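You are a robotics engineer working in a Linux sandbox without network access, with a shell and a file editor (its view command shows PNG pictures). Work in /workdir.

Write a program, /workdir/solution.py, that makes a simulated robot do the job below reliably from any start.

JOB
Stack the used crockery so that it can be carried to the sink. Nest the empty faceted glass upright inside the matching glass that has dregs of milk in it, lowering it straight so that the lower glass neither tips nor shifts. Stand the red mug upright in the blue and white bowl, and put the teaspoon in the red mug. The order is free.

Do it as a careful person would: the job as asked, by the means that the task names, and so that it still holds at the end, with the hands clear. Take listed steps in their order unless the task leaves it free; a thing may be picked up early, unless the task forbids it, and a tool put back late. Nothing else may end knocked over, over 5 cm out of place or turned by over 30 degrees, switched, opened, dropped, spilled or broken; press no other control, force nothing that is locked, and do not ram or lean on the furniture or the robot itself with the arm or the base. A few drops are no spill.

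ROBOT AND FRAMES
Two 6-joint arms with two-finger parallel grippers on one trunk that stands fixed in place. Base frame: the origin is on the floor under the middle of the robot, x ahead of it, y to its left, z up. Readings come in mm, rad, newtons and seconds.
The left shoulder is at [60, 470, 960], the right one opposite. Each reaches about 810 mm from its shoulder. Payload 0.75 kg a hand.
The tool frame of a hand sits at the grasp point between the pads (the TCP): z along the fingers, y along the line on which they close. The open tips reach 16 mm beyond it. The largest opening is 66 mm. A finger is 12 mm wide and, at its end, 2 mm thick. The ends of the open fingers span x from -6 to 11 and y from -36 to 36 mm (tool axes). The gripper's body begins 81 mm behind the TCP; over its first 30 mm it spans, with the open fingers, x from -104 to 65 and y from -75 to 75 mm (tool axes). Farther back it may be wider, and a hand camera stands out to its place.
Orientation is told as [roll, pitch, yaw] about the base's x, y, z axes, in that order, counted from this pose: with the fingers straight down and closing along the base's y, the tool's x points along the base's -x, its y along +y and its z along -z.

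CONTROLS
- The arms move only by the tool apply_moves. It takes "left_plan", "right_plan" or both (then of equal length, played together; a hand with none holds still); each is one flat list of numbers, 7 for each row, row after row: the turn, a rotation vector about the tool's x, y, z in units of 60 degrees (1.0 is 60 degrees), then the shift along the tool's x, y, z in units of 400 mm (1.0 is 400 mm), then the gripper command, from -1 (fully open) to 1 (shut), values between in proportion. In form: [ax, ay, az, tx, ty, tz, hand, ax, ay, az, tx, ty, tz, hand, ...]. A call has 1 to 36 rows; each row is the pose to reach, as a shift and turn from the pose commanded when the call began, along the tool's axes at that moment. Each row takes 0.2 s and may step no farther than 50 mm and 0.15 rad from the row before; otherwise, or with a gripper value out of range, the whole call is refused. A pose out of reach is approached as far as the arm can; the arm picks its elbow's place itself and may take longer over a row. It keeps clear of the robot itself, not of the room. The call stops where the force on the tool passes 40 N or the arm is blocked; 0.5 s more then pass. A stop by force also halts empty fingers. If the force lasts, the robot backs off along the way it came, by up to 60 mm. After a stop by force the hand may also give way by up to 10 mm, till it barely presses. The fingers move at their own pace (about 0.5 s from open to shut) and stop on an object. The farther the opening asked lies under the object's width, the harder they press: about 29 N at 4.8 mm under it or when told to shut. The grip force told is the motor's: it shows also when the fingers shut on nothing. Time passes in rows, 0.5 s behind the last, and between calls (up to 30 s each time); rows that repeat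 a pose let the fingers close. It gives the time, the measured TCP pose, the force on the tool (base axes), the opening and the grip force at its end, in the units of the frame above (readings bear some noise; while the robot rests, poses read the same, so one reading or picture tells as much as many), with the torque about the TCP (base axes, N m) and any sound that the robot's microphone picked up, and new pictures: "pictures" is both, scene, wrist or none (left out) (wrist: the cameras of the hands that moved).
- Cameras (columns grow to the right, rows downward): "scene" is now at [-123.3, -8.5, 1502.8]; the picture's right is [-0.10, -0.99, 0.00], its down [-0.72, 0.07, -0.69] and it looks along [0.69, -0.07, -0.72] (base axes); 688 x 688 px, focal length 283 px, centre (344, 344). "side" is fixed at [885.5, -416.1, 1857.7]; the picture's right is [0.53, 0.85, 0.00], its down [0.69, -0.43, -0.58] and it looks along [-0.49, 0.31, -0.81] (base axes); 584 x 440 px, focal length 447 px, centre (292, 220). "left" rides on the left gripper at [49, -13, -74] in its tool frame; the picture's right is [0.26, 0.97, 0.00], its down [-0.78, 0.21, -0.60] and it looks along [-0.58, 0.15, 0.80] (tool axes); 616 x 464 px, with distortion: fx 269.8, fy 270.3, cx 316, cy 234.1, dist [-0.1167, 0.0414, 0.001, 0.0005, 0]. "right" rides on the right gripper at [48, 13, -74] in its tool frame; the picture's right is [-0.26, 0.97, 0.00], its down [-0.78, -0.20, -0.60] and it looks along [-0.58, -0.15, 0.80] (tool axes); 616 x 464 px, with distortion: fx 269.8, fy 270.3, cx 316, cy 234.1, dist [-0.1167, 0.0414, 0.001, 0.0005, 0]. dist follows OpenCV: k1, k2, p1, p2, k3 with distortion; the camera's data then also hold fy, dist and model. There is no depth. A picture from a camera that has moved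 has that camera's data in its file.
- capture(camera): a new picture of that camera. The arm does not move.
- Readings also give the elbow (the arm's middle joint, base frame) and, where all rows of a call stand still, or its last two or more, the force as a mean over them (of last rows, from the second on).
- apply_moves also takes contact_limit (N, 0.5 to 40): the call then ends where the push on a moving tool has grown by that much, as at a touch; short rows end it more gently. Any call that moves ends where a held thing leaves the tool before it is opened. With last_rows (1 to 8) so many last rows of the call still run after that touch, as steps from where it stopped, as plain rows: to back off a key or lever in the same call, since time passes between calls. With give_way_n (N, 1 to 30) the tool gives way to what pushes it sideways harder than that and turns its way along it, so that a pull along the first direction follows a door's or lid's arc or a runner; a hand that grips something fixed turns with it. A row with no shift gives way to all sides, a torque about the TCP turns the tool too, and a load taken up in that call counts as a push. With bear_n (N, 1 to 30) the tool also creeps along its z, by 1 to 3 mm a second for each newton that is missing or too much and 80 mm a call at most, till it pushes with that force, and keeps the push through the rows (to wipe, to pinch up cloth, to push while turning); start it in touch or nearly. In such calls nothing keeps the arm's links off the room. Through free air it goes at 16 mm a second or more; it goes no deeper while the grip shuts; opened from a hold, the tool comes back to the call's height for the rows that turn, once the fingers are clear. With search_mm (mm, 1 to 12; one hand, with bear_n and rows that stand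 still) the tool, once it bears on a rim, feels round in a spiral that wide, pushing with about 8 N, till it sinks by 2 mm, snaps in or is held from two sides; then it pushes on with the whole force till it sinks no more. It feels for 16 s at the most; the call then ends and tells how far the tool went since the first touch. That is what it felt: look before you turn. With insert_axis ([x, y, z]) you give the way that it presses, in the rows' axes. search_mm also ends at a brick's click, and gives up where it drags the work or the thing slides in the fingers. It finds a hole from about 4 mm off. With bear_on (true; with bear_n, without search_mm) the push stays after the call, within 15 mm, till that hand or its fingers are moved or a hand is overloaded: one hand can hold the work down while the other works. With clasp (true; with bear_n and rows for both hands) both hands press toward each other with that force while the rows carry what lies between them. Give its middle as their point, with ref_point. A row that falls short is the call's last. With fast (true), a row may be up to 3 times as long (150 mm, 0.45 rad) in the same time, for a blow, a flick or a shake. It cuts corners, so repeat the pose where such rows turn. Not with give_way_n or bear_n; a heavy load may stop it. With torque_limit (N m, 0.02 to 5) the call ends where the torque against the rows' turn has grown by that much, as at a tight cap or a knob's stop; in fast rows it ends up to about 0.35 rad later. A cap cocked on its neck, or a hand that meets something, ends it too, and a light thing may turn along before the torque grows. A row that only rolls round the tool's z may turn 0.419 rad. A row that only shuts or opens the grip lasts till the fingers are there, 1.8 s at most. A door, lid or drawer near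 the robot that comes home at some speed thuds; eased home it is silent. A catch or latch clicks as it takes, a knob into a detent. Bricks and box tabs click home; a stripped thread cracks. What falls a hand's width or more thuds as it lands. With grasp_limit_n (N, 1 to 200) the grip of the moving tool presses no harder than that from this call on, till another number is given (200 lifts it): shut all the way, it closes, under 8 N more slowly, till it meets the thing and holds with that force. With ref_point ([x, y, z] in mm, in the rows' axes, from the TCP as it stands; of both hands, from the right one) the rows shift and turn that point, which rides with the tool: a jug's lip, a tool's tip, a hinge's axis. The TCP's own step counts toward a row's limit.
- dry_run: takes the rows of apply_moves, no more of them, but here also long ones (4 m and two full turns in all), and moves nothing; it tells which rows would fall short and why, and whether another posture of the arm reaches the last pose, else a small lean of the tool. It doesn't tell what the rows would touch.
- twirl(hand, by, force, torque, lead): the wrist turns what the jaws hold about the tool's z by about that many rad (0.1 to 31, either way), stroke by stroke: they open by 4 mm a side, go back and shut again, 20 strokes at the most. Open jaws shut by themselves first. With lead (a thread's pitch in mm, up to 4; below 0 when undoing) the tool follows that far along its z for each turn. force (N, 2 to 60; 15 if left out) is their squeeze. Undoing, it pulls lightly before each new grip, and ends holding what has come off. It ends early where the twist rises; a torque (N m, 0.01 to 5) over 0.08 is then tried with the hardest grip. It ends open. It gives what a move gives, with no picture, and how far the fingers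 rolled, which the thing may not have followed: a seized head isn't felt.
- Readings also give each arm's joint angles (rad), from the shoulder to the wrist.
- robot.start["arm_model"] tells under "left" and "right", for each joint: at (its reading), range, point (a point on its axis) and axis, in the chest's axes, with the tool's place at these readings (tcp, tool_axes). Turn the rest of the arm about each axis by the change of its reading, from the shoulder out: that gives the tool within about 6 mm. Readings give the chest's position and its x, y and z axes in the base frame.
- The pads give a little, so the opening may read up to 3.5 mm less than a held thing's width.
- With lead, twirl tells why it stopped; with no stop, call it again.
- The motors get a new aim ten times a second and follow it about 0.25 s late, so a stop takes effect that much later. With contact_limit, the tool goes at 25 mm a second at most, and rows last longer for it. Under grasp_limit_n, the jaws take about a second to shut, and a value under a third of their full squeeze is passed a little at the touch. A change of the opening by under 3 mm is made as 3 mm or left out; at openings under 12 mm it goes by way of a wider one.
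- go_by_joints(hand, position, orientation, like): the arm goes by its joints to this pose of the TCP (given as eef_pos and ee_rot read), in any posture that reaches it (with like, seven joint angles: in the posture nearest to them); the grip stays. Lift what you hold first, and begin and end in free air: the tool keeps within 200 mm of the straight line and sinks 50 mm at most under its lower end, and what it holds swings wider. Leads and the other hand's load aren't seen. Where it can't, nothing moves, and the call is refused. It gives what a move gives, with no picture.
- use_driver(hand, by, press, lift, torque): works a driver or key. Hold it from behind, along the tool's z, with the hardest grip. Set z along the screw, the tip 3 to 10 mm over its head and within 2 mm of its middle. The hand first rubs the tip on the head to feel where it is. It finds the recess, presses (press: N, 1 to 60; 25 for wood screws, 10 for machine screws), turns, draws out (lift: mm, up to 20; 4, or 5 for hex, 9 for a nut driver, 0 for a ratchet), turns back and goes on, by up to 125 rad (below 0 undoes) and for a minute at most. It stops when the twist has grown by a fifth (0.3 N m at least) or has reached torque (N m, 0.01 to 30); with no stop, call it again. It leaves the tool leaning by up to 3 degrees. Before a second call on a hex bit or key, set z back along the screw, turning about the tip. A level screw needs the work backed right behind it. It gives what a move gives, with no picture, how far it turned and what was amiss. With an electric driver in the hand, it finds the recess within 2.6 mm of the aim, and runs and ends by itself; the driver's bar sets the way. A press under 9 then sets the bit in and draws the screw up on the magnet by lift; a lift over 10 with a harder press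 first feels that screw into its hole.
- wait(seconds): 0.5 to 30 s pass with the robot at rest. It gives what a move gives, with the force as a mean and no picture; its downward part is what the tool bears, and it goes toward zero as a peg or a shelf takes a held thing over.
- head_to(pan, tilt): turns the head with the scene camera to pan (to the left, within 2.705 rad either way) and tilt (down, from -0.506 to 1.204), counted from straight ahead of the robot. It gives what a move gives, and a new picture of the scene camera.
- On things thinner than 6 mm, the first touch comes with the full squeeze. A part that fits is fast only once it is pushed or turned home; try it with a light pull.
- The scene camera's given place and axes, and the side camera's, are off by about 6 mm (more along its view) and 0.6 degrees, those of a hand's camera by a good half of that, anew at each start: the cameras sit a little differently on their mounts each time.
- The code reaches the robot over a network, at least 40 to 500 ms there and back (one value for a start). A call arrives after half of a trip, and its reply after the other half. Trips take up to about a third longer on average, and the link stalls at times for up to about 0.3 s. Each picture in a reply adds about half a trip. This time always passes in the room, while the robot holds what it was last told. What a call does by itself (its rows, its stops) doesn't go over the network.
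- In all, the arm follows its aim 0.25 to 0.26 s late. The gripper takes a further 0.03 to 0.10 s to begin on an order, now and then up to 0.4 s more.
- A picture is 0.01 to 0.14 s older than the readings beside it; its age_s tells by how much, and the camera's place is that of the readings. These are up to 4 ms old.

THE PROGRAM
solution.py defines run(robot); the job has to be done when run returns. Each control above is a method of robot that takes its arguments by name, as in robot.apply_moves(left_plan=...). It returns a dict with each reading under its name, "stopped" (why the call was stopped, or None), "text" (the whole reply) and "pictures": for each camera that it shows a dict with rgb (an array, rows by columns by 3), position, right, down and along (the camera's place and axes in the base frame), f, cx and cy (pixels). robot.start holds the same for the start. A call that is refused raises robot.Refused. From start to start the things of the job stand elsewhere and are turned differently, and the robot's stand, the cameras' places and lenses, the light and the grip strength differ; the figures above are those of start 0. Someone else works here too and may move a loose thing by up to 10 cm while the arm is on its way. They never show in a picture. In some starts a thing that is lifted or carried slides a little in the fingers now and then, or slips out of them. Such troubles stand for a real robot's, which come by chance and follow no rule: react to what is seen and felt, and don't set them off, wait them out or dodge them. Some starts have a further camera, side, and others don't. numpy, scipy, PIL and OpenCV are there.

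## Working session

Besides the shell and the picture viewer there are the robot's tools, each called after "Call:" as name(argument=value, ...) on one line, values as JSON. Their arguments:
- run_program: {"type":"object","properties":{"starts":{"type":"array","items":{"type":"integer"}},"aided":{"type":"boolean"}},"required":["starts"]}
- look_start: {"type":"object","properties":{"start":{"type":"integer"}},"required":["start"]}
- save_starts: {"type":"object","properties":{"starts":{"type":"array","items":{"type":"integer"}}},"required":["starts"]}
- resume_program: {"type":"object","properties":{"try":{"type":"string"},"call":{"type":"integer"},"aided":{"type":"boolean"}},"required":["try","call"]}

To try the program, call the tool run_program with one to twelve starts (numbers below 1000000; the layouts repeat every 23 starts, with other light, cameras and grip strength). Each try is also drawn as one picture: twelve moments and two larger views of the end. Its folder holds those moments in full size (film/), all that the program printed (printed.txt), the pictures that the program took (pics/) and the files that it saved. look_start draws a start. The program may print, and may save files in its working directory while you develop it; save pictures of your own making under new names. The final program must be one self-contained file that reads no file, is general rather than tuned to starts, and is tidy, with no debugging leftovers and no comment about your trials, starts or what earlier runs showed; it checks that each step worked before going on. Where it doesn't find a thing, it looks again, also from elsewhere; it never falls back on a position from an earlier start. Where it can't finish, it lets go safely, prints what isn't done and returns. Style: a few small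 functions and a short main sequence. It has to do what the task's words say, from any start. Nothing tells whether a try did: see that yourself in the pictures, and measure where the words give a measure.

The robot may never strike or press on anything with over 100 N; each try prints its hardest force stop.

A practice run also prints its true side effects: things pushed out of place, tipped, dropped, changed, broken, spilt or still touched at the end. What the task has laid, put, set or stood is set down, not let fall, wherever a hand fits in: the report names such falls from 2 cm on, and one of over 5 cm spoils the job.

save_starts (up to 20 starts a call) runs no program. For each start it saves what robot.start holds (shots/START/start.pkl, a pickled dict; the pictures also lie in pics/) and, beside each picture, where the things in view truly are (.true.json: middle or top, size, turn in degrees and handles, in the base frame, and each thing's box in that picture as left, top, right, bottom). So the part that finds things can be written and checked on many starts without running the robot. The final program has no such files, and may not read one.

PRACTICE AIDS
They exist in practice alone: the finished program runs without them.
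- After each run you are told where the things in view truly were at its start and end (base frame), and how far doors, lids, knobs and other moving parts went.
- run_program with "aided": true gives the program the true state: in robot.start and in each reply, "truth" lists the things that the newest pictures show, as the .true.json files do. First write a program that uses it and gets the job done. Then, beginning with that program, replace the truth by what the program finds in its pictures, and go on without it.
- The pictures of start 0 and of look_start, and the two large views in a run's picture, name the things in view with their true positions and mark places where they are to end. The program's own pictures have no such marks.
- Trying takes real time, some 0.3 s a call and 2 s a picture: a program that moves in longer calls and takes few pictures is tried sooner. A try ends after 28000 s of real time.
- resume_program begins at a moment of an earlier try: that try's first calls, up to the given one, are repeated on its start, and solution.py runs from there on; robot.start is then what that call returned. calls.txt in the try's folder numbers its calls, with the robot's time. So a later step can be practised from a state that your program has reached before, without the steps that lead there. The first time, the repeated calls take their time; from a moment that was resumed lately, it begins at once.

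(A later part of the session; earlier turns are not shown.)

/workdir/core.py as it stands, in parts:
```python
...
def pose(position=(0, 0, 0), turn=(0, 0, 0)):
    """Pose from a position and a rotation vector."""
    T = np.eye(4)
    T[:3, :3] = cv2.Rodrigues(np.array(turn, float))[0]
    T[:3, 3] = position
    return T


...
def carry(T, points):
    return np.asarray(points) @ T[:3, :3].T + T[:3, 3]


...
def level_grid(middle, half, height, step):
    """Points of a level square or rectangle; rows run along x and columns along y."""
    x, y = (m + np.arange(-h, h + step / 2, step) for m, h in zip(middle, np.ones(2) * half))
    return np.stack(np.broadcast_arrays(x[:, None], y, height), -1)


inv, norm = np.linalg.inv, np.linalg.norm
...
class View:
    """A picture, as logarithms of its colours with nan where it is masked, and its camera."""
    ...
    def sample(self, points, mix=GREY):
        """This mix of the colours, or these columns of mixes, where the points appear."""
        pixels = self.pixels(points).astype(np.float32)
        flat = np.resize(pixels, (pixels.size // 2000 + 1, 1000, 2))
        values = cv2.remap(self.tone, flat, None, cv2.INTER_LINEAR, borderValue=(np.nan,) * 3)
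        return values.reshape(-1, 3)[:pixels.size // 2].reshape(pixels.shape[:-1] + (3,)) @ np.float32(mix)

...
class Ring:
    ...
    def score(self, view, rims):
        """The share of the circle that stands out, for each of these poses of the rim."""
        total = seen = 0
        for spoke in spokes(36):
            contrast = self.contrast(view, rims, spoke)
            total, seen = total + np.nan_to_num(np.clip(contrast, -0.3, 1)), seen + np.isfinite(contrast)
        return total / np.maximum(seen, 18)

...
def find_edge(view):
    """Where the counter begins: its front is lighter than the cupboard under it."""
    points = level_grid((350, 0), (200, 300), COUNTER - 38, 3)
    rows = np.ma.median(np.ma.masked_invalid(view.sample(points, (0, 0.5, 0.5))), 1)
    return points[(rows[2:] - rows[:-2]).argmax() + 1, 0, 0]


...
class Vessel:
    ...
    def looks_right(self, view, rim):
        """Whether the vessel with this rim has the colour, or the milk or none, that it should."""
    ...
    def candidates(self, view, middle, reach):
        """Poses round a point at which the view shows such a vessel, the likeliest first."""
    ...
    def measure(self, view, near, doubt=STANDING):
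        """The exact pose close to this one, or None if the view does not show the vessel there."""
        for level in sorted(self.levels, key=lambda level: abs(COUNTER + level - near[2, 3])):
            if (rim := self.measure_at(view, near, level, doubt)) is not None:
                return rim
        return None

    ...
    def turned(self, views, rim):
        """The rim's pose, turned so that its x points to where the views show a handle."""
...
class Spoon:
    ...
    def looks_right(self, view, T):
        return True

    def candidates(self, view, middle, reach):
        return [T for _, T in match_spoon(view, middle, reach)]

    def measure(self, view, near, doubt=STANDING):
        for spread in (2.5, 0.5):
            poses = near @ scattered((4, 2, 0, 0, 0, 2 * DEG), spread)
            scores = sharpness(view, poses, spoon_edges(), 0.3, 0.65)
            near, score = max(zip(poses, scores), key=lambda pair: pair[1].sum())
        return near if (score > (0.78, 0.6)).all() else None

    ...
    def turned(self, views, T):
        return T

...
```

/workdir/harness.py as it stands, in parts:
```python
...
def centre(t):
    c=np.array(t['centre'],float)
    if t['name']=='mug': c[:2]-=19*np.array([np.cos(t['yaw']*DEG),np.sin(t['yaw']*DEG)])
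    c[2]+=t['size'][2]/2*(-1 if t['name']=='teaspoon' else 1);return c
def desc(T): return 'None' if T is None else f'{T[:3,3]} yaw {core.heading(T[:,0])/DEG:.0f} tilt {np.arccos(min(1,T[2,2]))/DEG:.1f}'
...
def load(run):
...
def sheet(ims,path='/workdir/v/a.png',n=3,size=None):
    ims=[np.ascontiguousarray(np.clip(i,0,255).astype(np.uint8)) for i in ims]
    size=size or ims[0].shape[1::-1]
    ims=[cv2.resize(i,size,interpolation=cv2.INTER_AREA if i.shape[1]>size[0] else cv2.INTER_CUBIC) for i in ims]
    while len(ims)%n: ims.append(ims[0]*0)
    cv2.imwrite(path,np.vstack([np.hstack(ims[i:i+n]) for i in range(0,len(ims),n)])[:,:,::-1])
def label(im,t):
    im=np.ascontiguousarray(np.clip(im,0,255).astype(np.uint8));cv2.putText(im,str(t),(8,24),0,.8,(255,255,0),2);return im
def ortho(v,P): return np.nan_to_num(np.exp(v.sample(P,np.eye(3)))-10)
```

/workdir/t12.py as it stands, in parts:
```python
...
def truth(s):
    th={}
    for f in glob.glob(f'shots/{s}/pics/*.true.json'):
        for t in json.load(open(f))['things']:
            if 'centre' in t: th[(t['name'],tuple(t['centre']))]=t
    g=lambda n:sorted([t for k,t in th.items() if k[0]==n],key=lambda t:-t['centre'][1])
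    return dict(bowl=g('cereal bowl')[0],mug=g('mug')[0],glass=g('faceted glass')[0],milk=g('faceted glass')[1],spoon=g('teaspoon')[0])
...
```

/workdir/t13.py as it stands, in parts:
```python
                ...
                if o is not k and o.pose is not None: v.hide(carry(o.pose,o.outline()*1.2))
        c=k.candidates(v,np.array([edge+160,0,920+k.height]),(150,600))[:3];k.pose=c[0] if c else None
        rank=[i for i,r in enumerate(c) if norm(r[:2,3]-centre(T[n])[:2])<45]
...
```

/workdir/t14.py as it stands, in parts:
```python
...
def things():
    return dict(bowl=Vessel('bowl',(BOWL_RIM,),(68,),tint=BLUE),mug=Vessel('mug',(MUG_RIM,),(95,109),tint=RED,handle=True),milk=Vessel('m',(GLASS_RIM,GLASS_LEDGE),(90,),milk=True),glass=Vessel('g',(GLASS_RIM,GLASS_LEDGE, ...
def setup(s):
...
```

```bash
cd /workdir; nproc; sed -i "s/(MUG_RIM,)/(MUG_RIM,MUG_FLOOR)/" t13.py t14.py; sed -i "s/(150,600))\[:3\]/(k.strip\/2,600))[:3]/; s/np.array(\[edge+160,0,920+k.height\])/np.array([edge+k.strip\/2,0,920+k.height])/" t13.py
export OMP_NUM_THREADS=1; (python3 t13.py 0 20 > v/o1 &  python3 t13.py 20 40 > v/o2 & python3 t14.py 0 1 2 3 4 5 6 7 8 9 10 11 > v/o3 & python3 t14.py 12 13 14 15 16 17 18 19 20 21 22 > v/o4; wait); cat v/o1 v/o2 | cut -c1-70 | grep -v "bowl \[0\] | mug \[0\] | milk \[0\] | glass \[0\] | spoon \[0\]"; cat v/o3 v/o4
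cat > t44.py <<'E'
from harness import *
from core import *
import core,t14,glob
A={}
f0=core.fit_rim
def fr(*a):
    r=f0(*a);A['a']=r[1];A['T']=r[0];return r
core.fit_rim=fr
K=t14.things();mug=K['mug']
for run in ('011_start20','011_start0','011_start17','011_start22','012_start0','012_start7','012_start15','012_start16','012_start20','012_start22'):
    L=load(run);n=0
    for k in range(len(L)):
        d=L.raw[k]
        m=[t for t in d['truth'] if t['name']=='mug' and t['centre'][2]>977 and t['centre'][0]<700]
        if d['gap']<60 or not m: continue
        c=centre(m[0]);tool=d['tool'];e=carry(inv(tool),c)
        if norm(e[:2])>40 or e[2]>260: continue
        n+=1
        if n>6: break
        v=L[k];c[2]=1029;cs=mug.candidates(v,c+(10,10,0),130);rank=[i for i,r in enumerate(cs) if norm(r[:2,3]-c[:2])<25]
        r=mug.measure(v,cs[rank[0]]) if rank else None
        sp=[t for t in d['truth'] if t['name']=='teaspoon' and t['centre'][2]>960]
        print(run,k,'rank',rank,f"a {A['a']:.2f}",desc(r),'true',m[0]['tilt'],r is not None and (bool(mug.looks_right(v,r)),carry(mug.turned([v],r),(19,0,-47.5))-m[0]['centre']),'spoon' if sp else '',carry(inv(pose(c)),v.camera[:3,3]))
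E
python3 t44.py
```

```text
2
7 387.0 bowl [0] | mug [0] | milk [0] | glass [] | spoon [0] [387. 348
8 288.0 bowl [0] | mug [0] | milk [0] | glass [2] | spoon [0] [385. 26
14 330.0 bowl [0] | mug [0] | milk [0] | glass [0] | spoon [1] [391. 3
15 387.0 bowl [0] | mug [0] | milk [0] | glass [1] | spoon [0] [377. 2
29 318.0 bowl [0] | mug [0] | milk [0] | glass [0] | spoon [1] [307. 2
30 378.0 bowl [0] | mug [0] | milk [0] | glass [1] | spoon [1] [433. 4
37 330.0 bowl [0] | mug [0] | milk [0] | glass [0] | spoon [1] [388. 3
0 387 glass r t20 e1.0>1.2 c0.7>0.0 | mug l t50 e1.0>1.3 c0.7>0.0 | spoon l t20 e0.9>1.5 c1.1>0.0 RELAY[487. 400.] | spoon l t-5 e1.8>1.2 c1.2>0.0 1.9
1 237 glass r t10 e1.1>1.2 c0.7>0.0 | mug l t-0 e1.5>1.8 c0.0>0.0 | spoon l t-10 e2.0>2.0 c0.0>0.0 1.0
2 378 glass r t20 e1.5>1.5 c0.0>0.0 | mug l t20 e1.4>1.5 c0.0>0.0 | spoon l t-30 e1.4>1.3 c0.0>0.0 0.9
3 321 glass r t10 e1.0>1.2 c1.0>0.0 | mug l t30 e1.4>1.7 c0.1>0.0 | spoon l t-15 e1.3>1.4 c0.0>0.0 0.6
4 282 glass r t-0 e1.5>1.3 c0.0>0.0 | mug l t30 e1.4>1.6 c0.1>0.0 | spoon l t-25 e2.0>1.5 c0.0>0.0 0.5
5 390 glass r t10 e1.3>1.3 c0.5>0.0 | mug l t40 e1.4>1.4 c0.1>0.0 | spoon l t-25 e1.5>1.2 c0.0>0.0 0.4
6 321 glass r t-0 e1.5>1.3 c0.0>0.0 | mug l t30 e1.4>1.5 c0.0>0.0 | spoon l t-0 e1.4>1.6 c0.8>0.3 0.5
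7 387 glass r t10 e1.1>1.4 c0.7>0.0 | mug l t50 e1.0>1.4 c0.7>0.0 | spoon r t15 e1.0>1.0 c0.7>0.7 RELAY[ 447. -100.] | spoon l t-40 e1.0>1.2 c1.0>0.0 0.7
8 288 glass r t-0 e1.5>1.3 c0.0>0.0 | mug l t30 e1.1>1.5 c0.7>0.0 | spoon l t-25 e2.0>1.3 c0.0>0.0 0.6
9 327 glass r t20 e1.6>1.2 c0.0>0.0 | mug l t30 e1.1>1.5 c0.7>0.0 | spoon l t-5 e1.5>1.6 c0.1>0.0 0.6
10 279 glass r t10 e1.1>1.4 c0.7>0.0 | mug l t30 e1.1>1.7 c0.7>0.0 | spoon l t-5 e1.3>1.8 c0.1>0.0 1.1
11 336 glass r t10 e1.4>1.5 c0.0>0.0 | mug l t30 e1.5>1.6 c0.0>0.0 | spoon l t-35 e1.3>1.4 c0.1>0.0 1.1
12 327 glass r t20 e1.5>0.9 c0.0>0.7 | mug l t40 e1.4>1.5 c0.0>0.0 | spoon l t-20 e1.8>1.4 c0.0>0.0 1.7
13 327 glass r t10 e1.5>1.2 c0.0>0.0 | mug l t30 e1.4>1.4 c0.1>0.0 | spoon l t5 e1.0>1.5 c0.7>0.9 1.3
14 330 glass r t20 e1.2>1.2 c0.7>0.0 | mug l t30 e1.5>1.4 c0.0>0.0 | spoon l t-10 e1.0>1.5 c0.7>0.0 1.0
15 387 glass r t30 e1.5>1.1 c0.0>0.3 | mug l t50 e1.0>1.5 c0.8>0.0 | spoon r t-40 e0.9>0.9 c1.1>1.0 RELAY[487. 100.] | spoon l t-30 e1.0>1.2 c0.7>0.0 3.8
16 336 glass r t20 e1.4>0.9 c0.0>0.7 | mug l t30 e1.5>1.4 c0.0>0.0 | spoon r t-40 e0.9>1.2 c1.1>0.3 RELAY[436.   0.] | spoon l t-40 e1.2>1.2 c0.3>0.0 1.9
17 330 glass r t30 e1.1>1.3 c0.7>0.0 | mug l t20 e1.0>1.5 c1.0>0.0 | spoon r t-40 e1.2>0.9 c0.8>1.2 RELAY[430.  50.] | spoon l t-25 e1.4>1.4 c0.0>0.0 1.8
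18 273 glass r t10 e1.1>1.3 c0.7>0.0 | mug l t30 e1.5>1.4 c0.0>0.0 | spoon l t-25 e2.1>1.6 c0.0>0.0 0.9
19 387 glass r t30 e1.4>1.2 c0.0>0.0 | mug l t40 e1.1>1.3 c0.7>0.0 | spoon l t-0 e1.0>1.2 c0.7>0.4 1.1
20 276 glass r t-0 e1.7>1.3 c0.0>0.0 | mug l t30 e1.4>1.5 c0.0>0.0 | spoon r t-25 e1.4>1.0 c0.0>0.7 RELAY[376. -50.] | spoon l t-30 e1.4>1.4 c0.0>0.0 1.2
21 378 glass r t10 e1.0>1.3 c0.8>0.0 | mug l t30 e1.4>1.5 c0.0>0.0 | spoon l t-15 e1.0>1.5 c0.7>0.0 0.5
22 264 glass r t-0 e1.8>1.4 c0.0>0.0 | mug r t50 e1.4>0.9 c0.0>0.9 | spoon r t-10 e1.7>0.9 c0.0>0.6 3.5
011_start20 39 rank [0] a 1.00 [ 384.6  275.5 1027.1] yaw -0 tilt 5.2 true 5 (True, array([ 2.2, -0.8,  1.5]))  [-38.6  15.2 190.2]
011_start20 40 rank [0] a 1.00 [ 384.6  275.7 1029. ] yaw -0 tilt 5.2 true 5 (True, array([ 2.1, -0.5,  3.4]))  [-84.5  36.1 257.3]
011_start20 41 rank [0] a 0.95 [ 385.4  275.2 1026.9] yaw -0 tilt 5.0 true 5 (True, array([1.5, 0.9, 1.2]))  [-32.7 -36.1 202.5]
011_start20 45 rank [0] a 0.99 [ 383.7  276.  1028.3] yaw -0 tilt 5.3 true 5 (True, array([0.7, 0.9, 2.8]))  [-84.8  35.7 259.1]
011_start20 46 rank [0] a 0.96 [ 384.7  275.9 1027.1] yaw -0 tilt 5.0 true 5 (True, array([1.6, 0.5, 1.4]))  [-34.1 -36.5 202.3]
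011_start20 50 rank [0] a 1.00 [ 383.7  276.1 1028.9] yaw -0 tilt 5.1 true 5 (True, array([ 1.2, -0.2,  3.3]))  [-86.1  35.9 259.7]
011_start0 46 rank [0] a 0.94 [ 449.7  225.6 1030.3] yaw -0 tilt 3.5 true 4 (True, array([-1.8,  0.8,  0.7]))  [-59.3  28.8 185.3]
011_start0 47 rank [0] a 0.91 [ 450.1  225.2 1028.6] yaw 0 tilt 2.0 true 4 (True, array([ 1.4,  0.7, -0.2]))  [-106.5   53.4  254.5]
011_start0 48 rank [0] a 0.89 [ 449.6  226.1 1029.5] yaw -0 tilt 2.9 true 4 (True, array([-1.2,  1.4,  0.1]))  [-57.4 -14.8 198.2]
011_start0 56 rank [0] a 0.88 [ 449.9  225.4 1029.1] yaw 0 tilt 1.1 true 4 (True, array([-0.9,  3.5,  0.5]))  [-104.    53.5  250.3]
011_start0 57 rank [0] a 0.90 [ 449.1  226.4 1028.9] yaw -0 tilt 2.5 true 4 (True, array([-1.7,  2.1, -0.4]))  [-59.3 -15.5 199.9]
011_start0 65 rank [0] a 0.86 [ 449.9  225.7 1029.7] yaw -0 tilt 2.9 true 4 (True, array([-1. ,  1. ,  0.4])) spoon [-79.8  38.1 224.2]
011_start17 46 rank [0] a 0.98 [ 387.8  271.3 1026.9] yaw -0 tilt 6.1 true 6 (True, array([-4.7, -0.2,  1.4]))  [-57.   14.6 193.9]
011_start17 47 rank [0] a 0.87 [ 387.7  271.4 1026.5] yaw -0 tilt 1.6 true 6 (True, array([-0.2,  0.2, -0.7]))  [-91.   40.7 257.8]
011_start17 48 rank [0] a 0.91 [ 388.4  271.5 1026.5] yaw -0 tilt 6.4 true 6 (True, array([-3.1, -1.4,  1.2]))  [-34.2 -38.9 205.4]
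011_start17 56 rank [0] a 0.85 [ 387.4  271.6 1027.5] yaw -0 tilt 3.2 true 6 (True, array([-1.8, -0.2,  1. ]))  [-92.1  42.4 259.4]
011_start17 57 rank [0] a 0.88 [ 388.1  271.4 1026.7] yaw -0 tilt 6.3 true 6 (True, array([-3.4, -1.4,  1.3]))  [-34.7 -37.9 205. ]
011_start17 65 rank [0] a 0.95 [ 387.3  271.6 1028.6] yaw -0 tilt 6.4 true 6 (True, array([-5.5,  0. ,  3.2])) spoon [-69.9  30.  231.7]
012_start0 29 rank [0] a 1.00 [ 444.3  219.9 1029.7] yaw -0 tilt 10.5 true 10 (True, array([-3.1,  2. ,  2.2]))  [-83.3  41.3 182.2]
012_start0 30 rank [0] a 0.96 [ 443.9  220.7 1030.9] yaw -0 tilt 10.4 true 10 (True, array([-3.6,  2.6,  3.4]))  [-132.4   62.2  243.4]
012_start0 31 rank [0] a 0.99 [ 444.   220.  1029.8] yaw -0 tilt 9.9 true 10 (True, array([-3.9,  1.7,  2.1]))  [-86.7  -7.8 199.1]
012_start0 37 rank [0] a 0.98 [ 444.2  219.9 1030.5] yaw -0 tilt 10.3 true 10 (True, array([-3.3,  1.9,  2.9]))  [-132.7   63.4  243.2]
012_start0 38 rank [0] a 0.98 [ 445.4  219.8 1029.2] yaw -0 tilt 9.9 true 10 (True, array([-2.3,  1.5,  1.5]))  [-72.  -19.7 200.7]
012_start0 45 rank [0] a 0.98 [ 444.4  219.8 1029.7] yaw -0 tilt 10.2 true 10 (True, array([-4.6,  1.5,  2.9])) spoon [-106.1   44.8  214.5]
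012_start7 26 rank [0] a 1.00 [ 460.6  248.3 1029.4] yaw 0 tilt 10.2 true 10 (True, array([-4.4,  1.1,  1.9]))  [-82.   34.  176.7]
012_start7 27 rank [0] a 1.00 [ 459.7  248.6 1032.5] yaw 0 tilt 9.9 true 10 (True, array([-4.3,  0.9,  5.2]))  [-137.7   58.6  240. ]
012_start7 28 rank [0] a 1.00 [ 460.5  248.1 1029.5] yaw 0 tilt 10.5 true 10 (True, array([-3.4, -0.7,  2. ]))  [-72.  -17.9 201.5]
012_start7 36 rank [0] a 1.00 [ 458.6  249.1 1032.4] yaw 0 tilt 9.8 true 10 (True, array([-5.6,  1.3,  5. ]))  [-139.2   61.1  237.2]
012_start7 37 rank [0] a 0.99 [ 460.2  248.1 1029.6] yaw 0 tilt 10.5 true 10 (True, array([-3.7, -0.6,  2. ]))  [-71.2 -20.2 202.4]
012_start7 44 rank [0] a 0.97 [ 458.7  248.4 1030.7] yaw 0 tilt 9.8 true 10 (True, array([-6.7,  1.2,  3.1])) spoon [-112.4   42.   213. ]
012_start15 33 rank [0] a 1.00 [ 455.6  289.  1030.9] yaw 0 tilt 8.7 true 9 (True, array([ 1.7, -0.1,  1.7]))  [-66.9  27.  191.8]
012_start15 34 rank [0] a 0.89 [ 453.7  289.5 1033.2] yaw 0 tilt 8.5 true 9 (True, array([1.3, 1.1, 4.2]))  [-133.1   52.   247.3]
012_start15 35 rank [0] a 0.99 [ 455.9  289.2 1031.1] yaw 0 tilt 9.2 true 9 (True, array([ 2.1, -0.5,  1.7]))  [-64.4 -19.2 207. ]
012_start15 43 rank [0] a 0.94 [ 453.5  289.8 1032.4] yaw 0 tilt 8.9 true 9 (True, array([1.1, 1. , 3.4]))  [-132.3   51.6  245.8]
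012_start15 44 rank [1] a 0.99 [ 453.5  289.8 1032.9] yaw 0 tilt 8.6 true 9 (True, array([-1.7,  0.4,  3.5]))  [-101.5   51.4  239.8]
012_start15 45 rank [0] a 0.95 [ 454.9  289.7 1031.4] yaw 0 tilt 9.2 true 9 (True, array([ 1. , -0.2,  1.9]))  [-64.1 -20.4 207.2]
012_start16 23 rank [0] a 0.98 [ 451.1  279.7 1028.1] yaw -0 tilt 4.6 true 5 (True, array([ 6.1, -0.7,  2.2]))  [-70.3  22.7 177.1]
012_start16 24 rank [0] a 0.95 [ 449.6  280.9 1029.6] yaw -0 tilt 4.8 true 5 (True, array([4.4, 1.8, 3.8]))  [-108.4   37.9  249.5]
012_start16 25 rank [0] a 0.97 [ 450.5  279.6 1027.5] yaw 0 tilt 4.5 true 5 (True, array([5.1, 0.3, 1.5]))  [-53.4 -24.9 196.9]
012_start16 32 rank [0] a 0.93 [ 450.9  280.  1029. ] yaw -0 tilt 4.4 true 5 (True, array([5.3, 1. , 3.1])) spoon [-81.1  23.2 219.3]
012_start20 29 rank [0] a 1.00 [ 390.6  276.3 1030.1] yaw 0 tilt 5.3 true 5 (True, array([-1.7,  1.9,  1. ]))  [-45.9  24.2 191.1]
012_start20 30 rank [0] a 0.95 [ 390.   276.4 1032. ] yaw -0 tilt 5.2 true 5 (True, array([-1.1,  2. ,  3. ]))  [-105.1   52.   251.4]
012_start20 31 rank [0] a 0.97 [ 390.7  276.  1031. ] yaw -0 tilt 6.0 true 5 (True, array([-0.4,  1. ,  1.8]))  [-31.3 -27.1 206.6]
012_start20 39 rank [0] a 0.96 [ 391.1  276.4 1032.1] yaw -0 tilt 5.1 true 5 (True, array([-0.1,  2.1,  3.1]))  [-86.8  46.2 261.1]
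012_start20 40 rank [0] a 0.96 [ 391.6  275.3 1030.5] yaw -0 tilt 5.9 true 5 (True, array([0.6, 0.4, 1.3]))  [-29.8 -29.2 204.6]
012_start20 47 rank [0] a 0.95 [ 391.5  275.9 1031.7] yaw -0 tilt 5.2 true 5 (True, array([0.1, 1.5, 2.7])) spoon [-62.5  28.1 226.8]
012_start22 25 rank [0] a 1.00 [ 386.8  116.7 1026.9] yaw -0 tilt 6.7 true 6 (True, array([ 2.5, -6.6,  1.4]))  [-104.7 -144.2  105.7]
012_start22 26 rank [0] a 0.93 [ 392.4  115.2 1028.2] yaw -0 tilt 7.6 true 6 (True, array([0.4, 1.1, 3.6]))  [-115.7   91.1  242.9]
012_start22 27 rank [0] a 0.90 [ 393.8  113.8 1027.7] yaw -0 tilt 7.2 true 6 (True, array([ 2.2, -0.8,  3. ]))  [-80.1   3.3 201. ]
012_start22 30 rank [0] a 0.93 [ 386.9  117.4 1026.2] yaw -0 tilt 7.3 true 6 (True, array([-5.2,  3.3,  1.5]))  [-119.5 -176.3  179.2]
012_start22 31 rank [0] a 0.89 [ 386.8  117.  1026.3] yaw -0 tilt 6.6 true 6 (True, array([-5.5,  2.3,  1.3]))  [-113.7  -91.5  150.4]
012_start22 38 rank [0] a 0.89 [ 387.4  117.6 1025.7] yaw -0 tilt 7.3 true 6 (True, array([-4.5,  3.3,  1. ])) spoon [-108.5 -151.   144.2]
```

```bash
cd /workdir; cat > t45.py <<'E'
from harness import *
from core import *
from t12 import truth
import t14
K=t14.things()
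for s in (7,8,15,30):
    d=pickle.load(open(f'shots/{s}/start.pkl','rb'));v=View(d['pictures']['scene']);T=truth(s);edge=find_edge(v);k=K['glass']
    c=k.candidates(v,np.array([edge+155,0,1010]),(155,600))
    print(s,centre(T['glass']),centre(T['milk']))
    for r in c[:6]: print('   ',r[:2,3],round(float(k.ring.score(v,r)),2),k.looks_right(v,r))
E
python3 t45.py
```

```text
7 [ 548. -246. 1010.] [ 448. -396. 1010.]
    [569.9 450. ] 0.31 True
    [501.  300.6] 0.17 True
    [ 453.9 -411.2] 0.54 False
    [ 528.6 -246.1] 0.16 True
    [654.4 485.4] 0.17 True
    [ 552.2 -183.1] 0.12 True
8 [ 453. -233. 1010.] [ 468. -487. 1010.]
    [487.6 460.4] 0.26 True
    [ 498.  -240.8] 0.11 True
    [ 466.8 -240.8] 0.1 True
    [ 402.5 -518.4] 0.12 True
    [421.6 358. ] 0.07 True
    [419.9 -32.5] 0.04 True
15 [ 516. -256. 1010.] [ 606. -401. 1010.]
    [554.2 456.9] 0.21 True
    [ 498.5 -242. ] 0.17 True
    [ 457.7 -306.3] 0.12 True
    [ 534.9 -248.4] 0.13 True
    [492.  311.1] 0.12 True
    [487.8 401.2] 0.12 True
30 [ 548. -246. 1010.] [ 448. -396. 1010.]
    [ 443.4 -408.8] 0.61 False
    [ 544.  -261.2] 0.25 True
    [557.4 438.1] 0.26 True
    [570.9 -19.7] 0.23 True
    [ 503.8 -293.1] 0.17 True
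    [490.4 293.9] 0.14 True
```

```bash
cd /workdir; sed -n 8,52p runs/012_start15/printed.txt | cut -c1-230; echo; grep -B6 -A8 "no longer" runs/012_start20/printed.txt | cut -c1-200; for s in 0 7 16 20 22; do grep -A14 "PLAN.*empty glass" runs/012_start$s/printed.txt | grep -E "HELD|lower|IS_IN|glass with" | cut -c1-230 | tail -5; done
```

```text
 v6 c18 glass with milk: a=0.60 [ 602.3 -401.9 1010. ] yaw -0 tilt 0.0 d [-0.2  0.4  0. ] | err [-3.7 -0.9  0. ] true yaw 119.0 tilt 0
 v7 c20 glass with milk: a=0.63 [ 601.3 -401.  1010. ] yaw 0 tilt 0.0 d [-1.   0.9 -0. ] | err [-4.7 -0.  -0. ] true yaw 119.0 tilt 0
  located glass with milk [ 601.3 -401.  1010. ] yaw 0 tilt 0.0 | err [-4.7 -0.  -0. ] true yaw 119.0 tilt 0
  IS_IN v7 empty glass False 0.33 [ 526.3 -254.9 1010. ] yaw 0 tilt 0.0 False
 v8 c22 empty glass: a=0.63 [ 512.4 -256.6 1010. ] yaw -0 tilt 0.0 d [ 0.5 -0.7  0. ] | err [-3.6 -0.6  0. ] true yaw 123.0 tilt 0
 v9 c24 empty glass: a=0.77 [ 512.7 -255.5 1010. ] yaw -0 tilt 0.0 d [0.3 1.1 0. ] | err [-3.3  0.5  0. ] true yaw 123.0 tilt 0
  located empty glass [ 512.7 -255.5 1010. ] yaw -0 tilt 0.0 | err [-3.3  0.5  0. ] true yaw 123.0 tilt 0
PLAN t50 empty glass right tilt 20 [0.4 0.2 1.5 0.2 1.1 2.4]  [-0.7  0.1 -0.   1.6  0.7  0.1] [-0.6  0.2 -0.1] 14
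 v10 c26 empty glass: a=0.93 [ 513.5 -255.8 1007.9] yaw -0 tilt 0.0 d [ 0.8 -0.3 -2.1] | err [-2.5  0.2 -2.1] true yaw 123.0 tilt 0
 v11 c28 empty glass: a=0.96 [ 513.  -255.8 1008.3] yaw -0 tilt 0.0 d [-0.5 -0.   0.4] | err [-3.   0.2 -1.7] true yaw 123.0 tilt 0
   lower c38 left 1.5 gap 27.9 off [0.5 0.4] 16:20.7/7 .. 11:17.5/7 8:13.4/7 5:10.0/7 2:6.2/8 -1:4.1/7 -4:1.5/7
 v12 c41 HELD empty glass: a=0.85 [ 511.6 -255.1 1019.4] yaw 2 tilt 0.7 hold [ 7.1 38.9 -1.1] chg [ 1.  -1.5 -3.  -0.2  0.4 -1.2] | err [-3.4  0.9  0.4] true yaw 125.0 tilt 1
 v7 c41 glass with milk: a=0.64 [ 601.3 -401.  1010. ] yaw -0 tilt 0.0 d [-0.   0.1  0. ] | err [-4.7  0.  -0. ] true yaw 119.0 tilt 0
  carried c42 t79 lowest 110 off [-4.3 -2.3] [0.1 0.4 0.8 0.1 1.6 2.8]
 v13 c43 HELD empty glass: a=0.80 [ 596.3 -402.5 1114.3] yaw -31 tilt 4.8 hold [ 5.  38.1  4.4] chg [-2.1 -0.8  5.5  1.   4.9  0.9] | err [-6.7 -2.5  0.3] true yaw 89.0 tilt 5
  MOVED? v13 glass with milk False sum -37.0 seen 90 at [ 2 -2]
   lower c49 left 103.2 gap 3.7 off [-6.3 -2. ] 104:83.3/13 .. 97:92.6/-13 109:103.2/-19
Trouble: the empty glass does not come to rest where it should.
  carried c50 t91 lowest 118 off [-0.6 -0.3] [0.5 0.3 1.  0.1 1.6 2.6]
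   lower c59 left 13.2 gap 3.7 off [-0.3  2.4] 20:22.7/5 .. 15:17.0/4 12:15.0/7 8:13.2/14 5:13.1/17 2:13.0/19 8:13.2/-2
  let go 3.7 [ 512.7 -253.3 1010.8] yaw 0 tilt 1.0
 v14 c65 glass with milk: a=0.61 [ 601.5 -401.6 1010. ] yaw -0 tilt 0.0 d [-0.3  0.3  0. ] | err [-4.5 -0.6  0. ] true yaw 119.0 tilt 0
 v15 c67 glass with milk: a=0.64 [ 601.9 -401.2 1010. ] yaw -0 tilt 0.0 d [ 0.5  0.4 -0. ] | err [-4.1 -0.2 -0. ] true yaw 119.0 tilt 0
  located glass with milk [ 601.9 -401.2 1010. ] yaw -0 tilt 0.0 | err [-4.1 -0.2 -0. ] true yaw 119.0 tilt 0
  IS_IN v15 empty glass False 0.43 [ 513.  -255.8 1008.3] yaw -0 tilt 0.0 False
 v16 c69 empty glass: a=0.64 [ 512.4 -255.1 1010. ] yaw 0 tilt 0.0 d [-1.2  0.2  1.7] | err [-3.6 -1.1  0. ] true yaw 118.0 tilt 0
 v17 c71 empty glass: a=0.83 [ 512.2 -254.2 1010. ] yaw 0 tilt 0.0 d [-0.2  0.9 -0. ] | err [-3.8 -0.2  0. ] true yaw 118.0 tilt 0
  located empty glass [ 512.2 -254.2 1010. ] yaw 0 tilt 0.0 | err [-3.8 -0.2  0. ] true yaw 118.0 tilt 0
PLAN t131 empty glass right tilt 20 [0.4 0.2 1.5 0.2 1.1 2.4]  [-0.7 -0.1  0.2  1.6  0.7  0.1] [-0.9  0.1  0.2] 32
 v18 c73 empty glass: a=0.93 [ 513.2 -254.4 1007.8] yaw 0 tilt 0.0 d [ 1.  -0.2 -2.2] | err [-2.8 -0.4 -2.2] true yaw 118.0 tilt 0
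 v19 c75 empty glass: a=0.94 [ 512.8 -254.5 1008.4] yaw 0 tilt 0.0 d [-0.4 -0.1  0.6] | err [-3.2 -0.5 -1.6] true yaw 118.0 tilt 0
   lower c86 left 0.2 gap 27.5 off [0.4 0.1] 21:25.3/7 .. 11:16.7/7 7:12.2/6 4:9.2/7 1:6.2/7 -2:2.4/6 -5:0.2/7
 v20 c89 HELD empty glass: a=0.85 [ 510.4 -255.8 1018.7] yaw 1 tilt 1.2 hold [ 4.9 38.4 -1.8] chg [-1.6 -2.  -2.5  1.4  0.9 -0.9] | err [-3.6 -0.8  0.7] true yaw 116.0 tilt 1
 v15 c89 glass with milk: a=0.63 [ 601.3 -401.3 1010. ] yaw -0 tilt 0.0 d [-0.6 -0.1 -0. ] | err [-4.7 -0.3 -0. ] true yaw 119.0 tilt 0
  carried c90 t161 lowest 111 off [-4.4 -0.4] [0.1 0.4 0.8 0.2 1.6 2.5]
 v21 c91 HELD empty glass: a=0.79 [ 596.7 -401.5 1121.2] yaw -14 tilt 0.4 hold [ 4.9 38.2 -1.9] chg [ 0.  -0.2 -0.1  0.1 -0.  -0.7] | err [-4.3 -0.5  0.2] true yaw 99.0 tilt 1
  MOVED? v21 glass with milk False sum -33.9 seen 90 at [ 0 -3]
   lower c104 left 19.8 gap 3.4 off [-2.   0.2] 103:79.6/11 .. 63:39.1/7 55:31.7/6 48:25.7/5 43:20.3/5 38:20.0/8 42:19.8/-6
  let go 3.4 [ 599.5 -400.8 1045.9] yaw -14 tilt 0.3
 v22 c110 glass with milk: a=0.49 [ 600.8 -400.3 1010. ] yaw -0 tilt 0.0 d [-0.5  1.   0. ] | err [-5.2 -0.3  0. ] true yaw 118.0 tilt 0
  located empty glass [ 600.7 -400.8 1040.8] yaw -0 tilt 1.6 | err [-5.3 -1.8  0.8] true yaw 96.0 tilt 1
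  IS_IN v22 empty glass True 0.62 [ 600.7 -400.8 1040.8] yaw -0 tilt 1.6 [('facet', 606, -399, 995, 1), ('facet', 606, -400, 965, 0), ('mug', 556, 6, 967, 0), ('cerea', 455, 296, 954, 0), ('teasp', 438, 85, 927, 0)]
 v23 c113 bowl: a=1.00 [457.7 295.4 988. ] yaw 0 tilt 0.0 d [-0.2  0.6  0. ] | err [ 2.7 -0.6  0. ] true yaw -22.0 tilt 0
 v24 c115 bowl: a=0.91 [458.5 295.6 988. ] yaw 0 tilt 0.0 d [0.9 0.3 0. ] | err [ 3.5 -0.4  0. ] true yaw -22.0 tilt 0
  located bowl [458.5 295.6 988. ] yaw 0 tilt 0.0 | err [ 3.5 -0.4  0. ] true yaw -22.0 tilt 0

 v8 c22 empty glass: a=0.74 [ 363.4 -197.3 1010. ] yaw 0 tilt 0.0 d [ 0.2  0.5 -0. ] | err [12.4 -0.3 -0. ] true yaw -139.0 tilt 0
 v9 c24 empty glass: a=0.78 [ 364.3 -195.6 1010. ] yaw 0 tilt 0.0 d [ 0.8  1.7 -0. ] | err [13.3  1.4 -0. ] true yaw -139.0 tilt 0
  located empty glass [ 364.3 -195.6 1010. ] yaw 0 tilt 0.0 | err [13.3  1.4 -0. ] true yaw -139.0 tilt 0
PLAN t61 empty glass right tilt 10 [ 0.7 -0.   1.8  0.1  1.4  2. ]  [-1.8  0.  -0.5  3.5 -2.4 -1.7] [-0.5  0.6  1. ] 14
 v10 c26 empty glass: a=0.87 [ 365.5 -195.4 1007.3] yaw 0 tilt 0.0 d [ 1.3  0.2 -2.7] | err [14.5  1.6 -2.7] true yaw -139.0 tilt 0
 v11 c28 empty glass: a=0.08 None  | err [-38.5  -2.4  -2.7] true yaw -139.0 tilt 0
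Trouble: the empty glass is no longer where it was.
  let go 66.0 None
 v12 c34 glass with milk: a=0.72 [ 483.3 -397.2 1010. ] yaw -0 tilt 0.0 d [0.4 0.8 0. ] | err [12.3 -0.2  0. ] true yaw 24.0 tilt 0
 v13 c36 glass with milk: a=0.81 [ 483.4 -396.9 1010. ] yaw 0 tilt 0.0 d [ 0.1  0.3 -0. ] | err [12.4  0.1 -0. ] true yaw 24.0 tilt 0
  located glass with milk [ 483.4 -396.9 1010. ] yaw 0 tilt 0.0 | err [12.4  0.1 -0. ] true yaw 24.0 tilt 0
  IS_IN v13 empty glass False 0.31 [ 365.5 -195.4 1007.3] yaw 0 tilt 0.0 False
 v14 c38 empty glass: a=0.66 [ 417.  -192.4 1010. ] yaw 0 tilt 0.0 d [-1.5 -0.5  2.7] | err [13.   0.6 -0. ] true yaw -139.0 tilt 0
 v15 c40 empty glass: a=0.81 [ 418.2 -191.4 1010. ] yaw 0 tilt 0.0 d [ 1.2  1.  -0. ] | err [14.2  1.6 -0. ] true yaw -139.0 tilt 0
  located empty glass [ 418.2 -191.4 1010. ] yaw 0 tilt 0.0 | err [14.2  1.6 -0. ] true yaw -139.0 tilt 0
 v13 c46 HELD empty glass: a=0.84 [ 544.4 -401.8 1119.2] yaw -30 tilt 0.4 hold [ 5.4 39.3 -2.3] chg [-0.  -0.1 -0.3 -0.2  0.2  0.2] | err [2.4 1.2 0.2] true yaw 92.0 tilt 1
  MOVED? v13 glass with milk False sum -45.4 seen 70 at [ 4 -3]
   lower c62 left 15.9 gap 4.2 off [-1.1  0.6] 96:80.7/8 .. 40:28.4/6 34:22.8/5 29:18.5/5 25:16.7/7 21:16.2/10 27:15.9/-4
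 v14 c68 glass with milk: a=0.49 [ 542.8 -401.2 1010. ] yaw 0 tilt 0.0 d [ 0.3 -0.2 -0. ] | err [1.8 0.8 0. ] true yaw -55.0 tilt 0
  IS_IN v14 empty glass True 0.74 [ 542.3 -402.2 1044.1] yaw -0 tilt 1.8 [('facet', 541, -402, 997, 1), ('facet', 541, -402, 965, 0), ('mug', 542, 7, 967, 0), ('cerea', 455, 228, 954, 0), ('teasp', 418, 30, 927, 0)]
 v13 c45 HELD empty glass: a=0.79 [ 443.7 -395.7 1121. ] yaw 14 tilt 0.2 hold [ 4.6 39.4  0.1] chg [-0.2 -0.2 -0.3 -0.  -0.   1.2] | err [-4.3  1.3 -0. ] true yaw -2.0 tilt 0
  MOVED? v13 glass with milk False sum -37.5 seen 90 at [ 5 -3]
   lower c60 left 14.9 gap 3.6 off [-0.4 -0.3] 94:82.8/9 .. 38:30.5/5 31:23.4/6 26:17.2/5 22:15.6/8 19:14.8/10 24:14.9/-5
 v14 c66 glass with milk: a=0.62 [ 439.  -394.8 1010. ] yaw -0 tilt 0.0 d [-3.3 -1.3  0. ] | err [-9.   0.2  0. ] true yaw -156.0 tilt 0
  IS_IN v14 empty glass True 0.74 [ 441.7 -394.6 1039.4] yaw 0 tilt 1.3 [('facet', 448, -395, 996, 1), ('facet', 448, -395, 965, 0), ('mug', 567, 11, 967, 0), ('cerea', 475, 251, 954, 0), ('teasp', 440, -92, 927, 0)]
 v13 c42 HELD empty glass: a=0.78 [ 589.8 -372.3 1122.1] yaw -30 tilt 0.9 hold [ 3.7 38.5 -3.6] chg [-0.3 -0.2  0.   0.2  0.7  0.2] | err [ 5.8 -1.3  1.1] true yaw 23.0 tilt 1
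  MOVED? v13 glass with milk False sum -44.4 seen 77 at [ 3 -4]
   lower c59 left 13.7 gap 4.2 off [-1.4 -1.1] 105:85.9/12 .. 42:22.4/6 37:18.9/6 33:14.3/5 30:14.0/6 26:13.4/8 32:13.7/-7
 v14 c65 glass with milk: a=0.48 [ 592.2 -373.3 1010. ] yaw -0 tilt 0.0 d [-0.6 -0.6  0. ] | err [ 4.2 -0.3 -0. ] true yaw -4.0 tilt 0
  IS_IN v14 empty glass True 0.71 [ 590.8 -373.1 1040.7] yaw -0 tilt 1.7 [('facet', 588, -373, 994, 1), ('facet', 588, -373, 965, 0), ('mug', 488, 113, 967, 0), ('cerea', 455, 281, 954, 0), ('teasp', 359, 71, 927, 0)]
 v19 c59 HELD empty glass: a=0.80 [ 482.6 -398.6 1120.1] yaw -46 tilt 0.8 hold [ 6.1 37.8 -4.6] chg [-0.1 -0.5 -0.8 -0.1  0.5  0.8] | err [11.6 -0.6  2.1] true yaw 176.0 tilt 2
  MOVED? v19 glass with milk False sum -36.0 seen 90 at [ 2 -4]
   lower c74 left 12.9 gap 4.1 off [-1.5  0.1] 88:81.8/7 .. 26:21.9/4 21:17.7/4 17:14.5/3 14:13.5/7 11:13.0/11 16:12.9/-8
 v20 c80 glass with milk: a=0.63 [ 481.  -396.8 1010. ] yaw 0 tilt 0.0 d [-2.4  0.1  0. ] | err [10.  -0.8  0. ] true yaw 23.0 tilt 0
  IS_IN v20 empty glass True 0.85 [ 481.8 -397.  1038.7] yaw -0 tilt 1.7 [('facet', 471, -396, 992, 0), ('facet', 471, -396, 965, 0), ('mug', 441, 113, 967, 0), ('cerea', 392, 280, 954, 0), ('teasp', 344, 8, 927, 0)]
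 v13 c43 HELD empty glass: a=0.60 [ 410.1 -403.5 1119.9] yaw -30 tilt 0.3 hold [ 3.9 39.  -2.5] chg [ 0.1 -0.2 -0.  -0.2 -0.2 -0. ] | err [1.1 2.5 0.9] true yaw -146.0 tilt 1
  MOVED? v13 glass with milk False sum -30.0 seen 90 at [ 1 -4]
   lower c58 left 12.5 gap 4.0 off [-1.1 -0.4] 89:80.8/6 .. 27:21.7/4 23:18.1/4 19:14.0/2 16:12.9/9 13:12.5/10 17:12.5/-5
 v14 c64 glass with milk: a=0.66 [ 405.6 -405.  1010. ] yaw 0 tilt 0.0 d [-2.9 -1.  -0. ] | err [-2.4  2.  -0. ] true yaw 86.0 tilt 0
  IS_IN v14 empty glass True 0.89 [ 406.  -405.1 1037.5] yaw 0 tilt 3.8 [('facet', 408, -407, 993, 0), ('facet', 408, -407, 965, 0), ('mug', 461, -100, 967, 0), ('cerea', 399, 123, 954, 0), ('teasp', 328, -109, 927, 0)]
```

```bash
cd /workdir; cat > t46.py <<'E'
from harness import *
from core import *
import core,t14,glob
K=t14.things();mug=K['mug'];ims=[]
def stat(view,T):
        mouth, eye = level_grid((0, 0), 40, 0, 1.0), carry(inv(T), view.camera[:3, 3])
        floor = eye + (mouth - eye) * (1 + 84.5 / eye[2])
        grey = view.sample(carry(T, mouth))
        d = abs(cv2.GaussianBlur(grey, (0, 0), 1) - cv2.GaussianBlur(grey, (0, 0), 2))
        return [(d>t)[(norm(mouth, axis=-1) < 31) & (abs(norm(floor[..., :2], axis=-1) - 33.7) > b)].mean()*100 for t,b in((.045,9),(.045,6),(.03,7))]
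for run in ('010_start1','010_start4','011_start20','011_start0','011_start17','011_start22','012_start0','012_start7','012_start15','012_start16','012_start20','012_start22'):
    L=load(run);n=[0,0]
    for k in range(len(L)):
        d=L.raw[k]
        m=[t for t in d['truth'] if t['name']=='mug' and t['centre'][2]>977 and t['centre'][0]<700]
        if d['gap']<60 or not m: continue
        c=centre(m[0]);tool=d['tool'];e=carry(inv(tool),c)
        if norm(e[:2])>40 or e[2]>190: continue
        sp=int(any(t['name']=='teaspoon' and t['centre'][2]>960 and norm(t['centre'][:2]-c[:2])<28 for t in d['truth']))
        n[sp]+=1
        if n[sp]>3: continue
        v=L[k];c[2]=1029;cs=mug.candidates(v,c,30)
        r=mug.measure(v,cs[0])
        if r is None: print(run,k,'none');continue
        s=stat(v,r);print(run,k,sp,np.array(s))
        if sp or s[0]>1: ims.append(label(cv2.resize(ortho(v,carry(r,level_grid((0,0),50,0,.5))),(200,200)),f'{run[9:]} {k} {s[0]:.0f}'))
sheet(ims,n=8)
E
python3 t46.py | sort -k3,3n -s | awk '{printf "%s; ", $0} NR%3==0{print ""}'
```

```text
010_start1 51 0 [2.  1.8 6.4]; 010_start1 53 0 [0.2 0.2 1.6]; 010_start1 62 0 [1.4 1.3 7.1]; 
010_start4 69 0 [0.  0.3 0.5]; 010_start4 71 0 [0.  0.  0.2]; 010_start4 81 0 [0.  0.  0.2]; 
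011_start20 39 0 [0.9 0.9 4.5]; 011_start20 41 0 [1.  0.9 3.7]; 011_start20 46 0 [0.9 0.9 4.3]; 
011_start0 46 0 [0.9 0.9 3.1]; 011_start0 48 0 [1.6 1.4 2.9]; 011_start0 57 0 [1.8 1.6 3.4]; 
011_start17 46 0 [0.  0.  0.2]; 011_start17 48 0 [0.  0.  0.3]; 011_start17 57 0 [0.  0.  0.2]; 
012_start0 29 0 [0.2 0.2 2.1]; 012_start0 31 0 [0.  0.3 0.9]; 012_start0 38 0 [0.7 0.7 3.3]; 
012_start7 26 0 [0.1 0.2 0.8]; 012_start7 28 0 [1.  0.9 1.4]; 012_start7 37 0 [1.  1.  1.6]; 
012_start15 33 0 [0.  0.2 0.7]; 012_start15 35 0 [0.6 0.5 1.2]; 012_start15 44 0 [0.  0.  0.3]; 
012_start16 23 0 [1.  0.9 1.6]; 012_start16 25 0 [1.2 1.1 2.2]; 012_start20 29 0 [0.4 0.4 2. ]; 
012_start20 31 0 [1.4 1.3 4. ]; 012_start20 40 0 [1.  0.9 3.1]; 012_start22 25 0 [1.5 1.5 2.6]; 
012_start22 27 0 [0.1 0.1 1.2]; 012_start22 31 0 [0.6 0.7 1.2]; 010_start1 72 1 [19.  19.1 25.8]; 
010_start4 90 1 [16.2 16.1 25. ]; 011_start0 65 1 [17.5 17.9 25.6]; 011_start17 65 1 [17.3 18.1 22.7]; 
012_start0 45 1 [ 7.2  7.  13.4]; 012_start0 47 1 [13.6 12.9 21.1]; 012_start7 44 1 [15.1 14.  18.6]; 
012_start16 32 1 [17.5 15.2 21.8]; 012_start20 47 1 [16.1 16.6 23. ]; 012_start22 38 1 [ 7.4  7.3 12.1]; 
```

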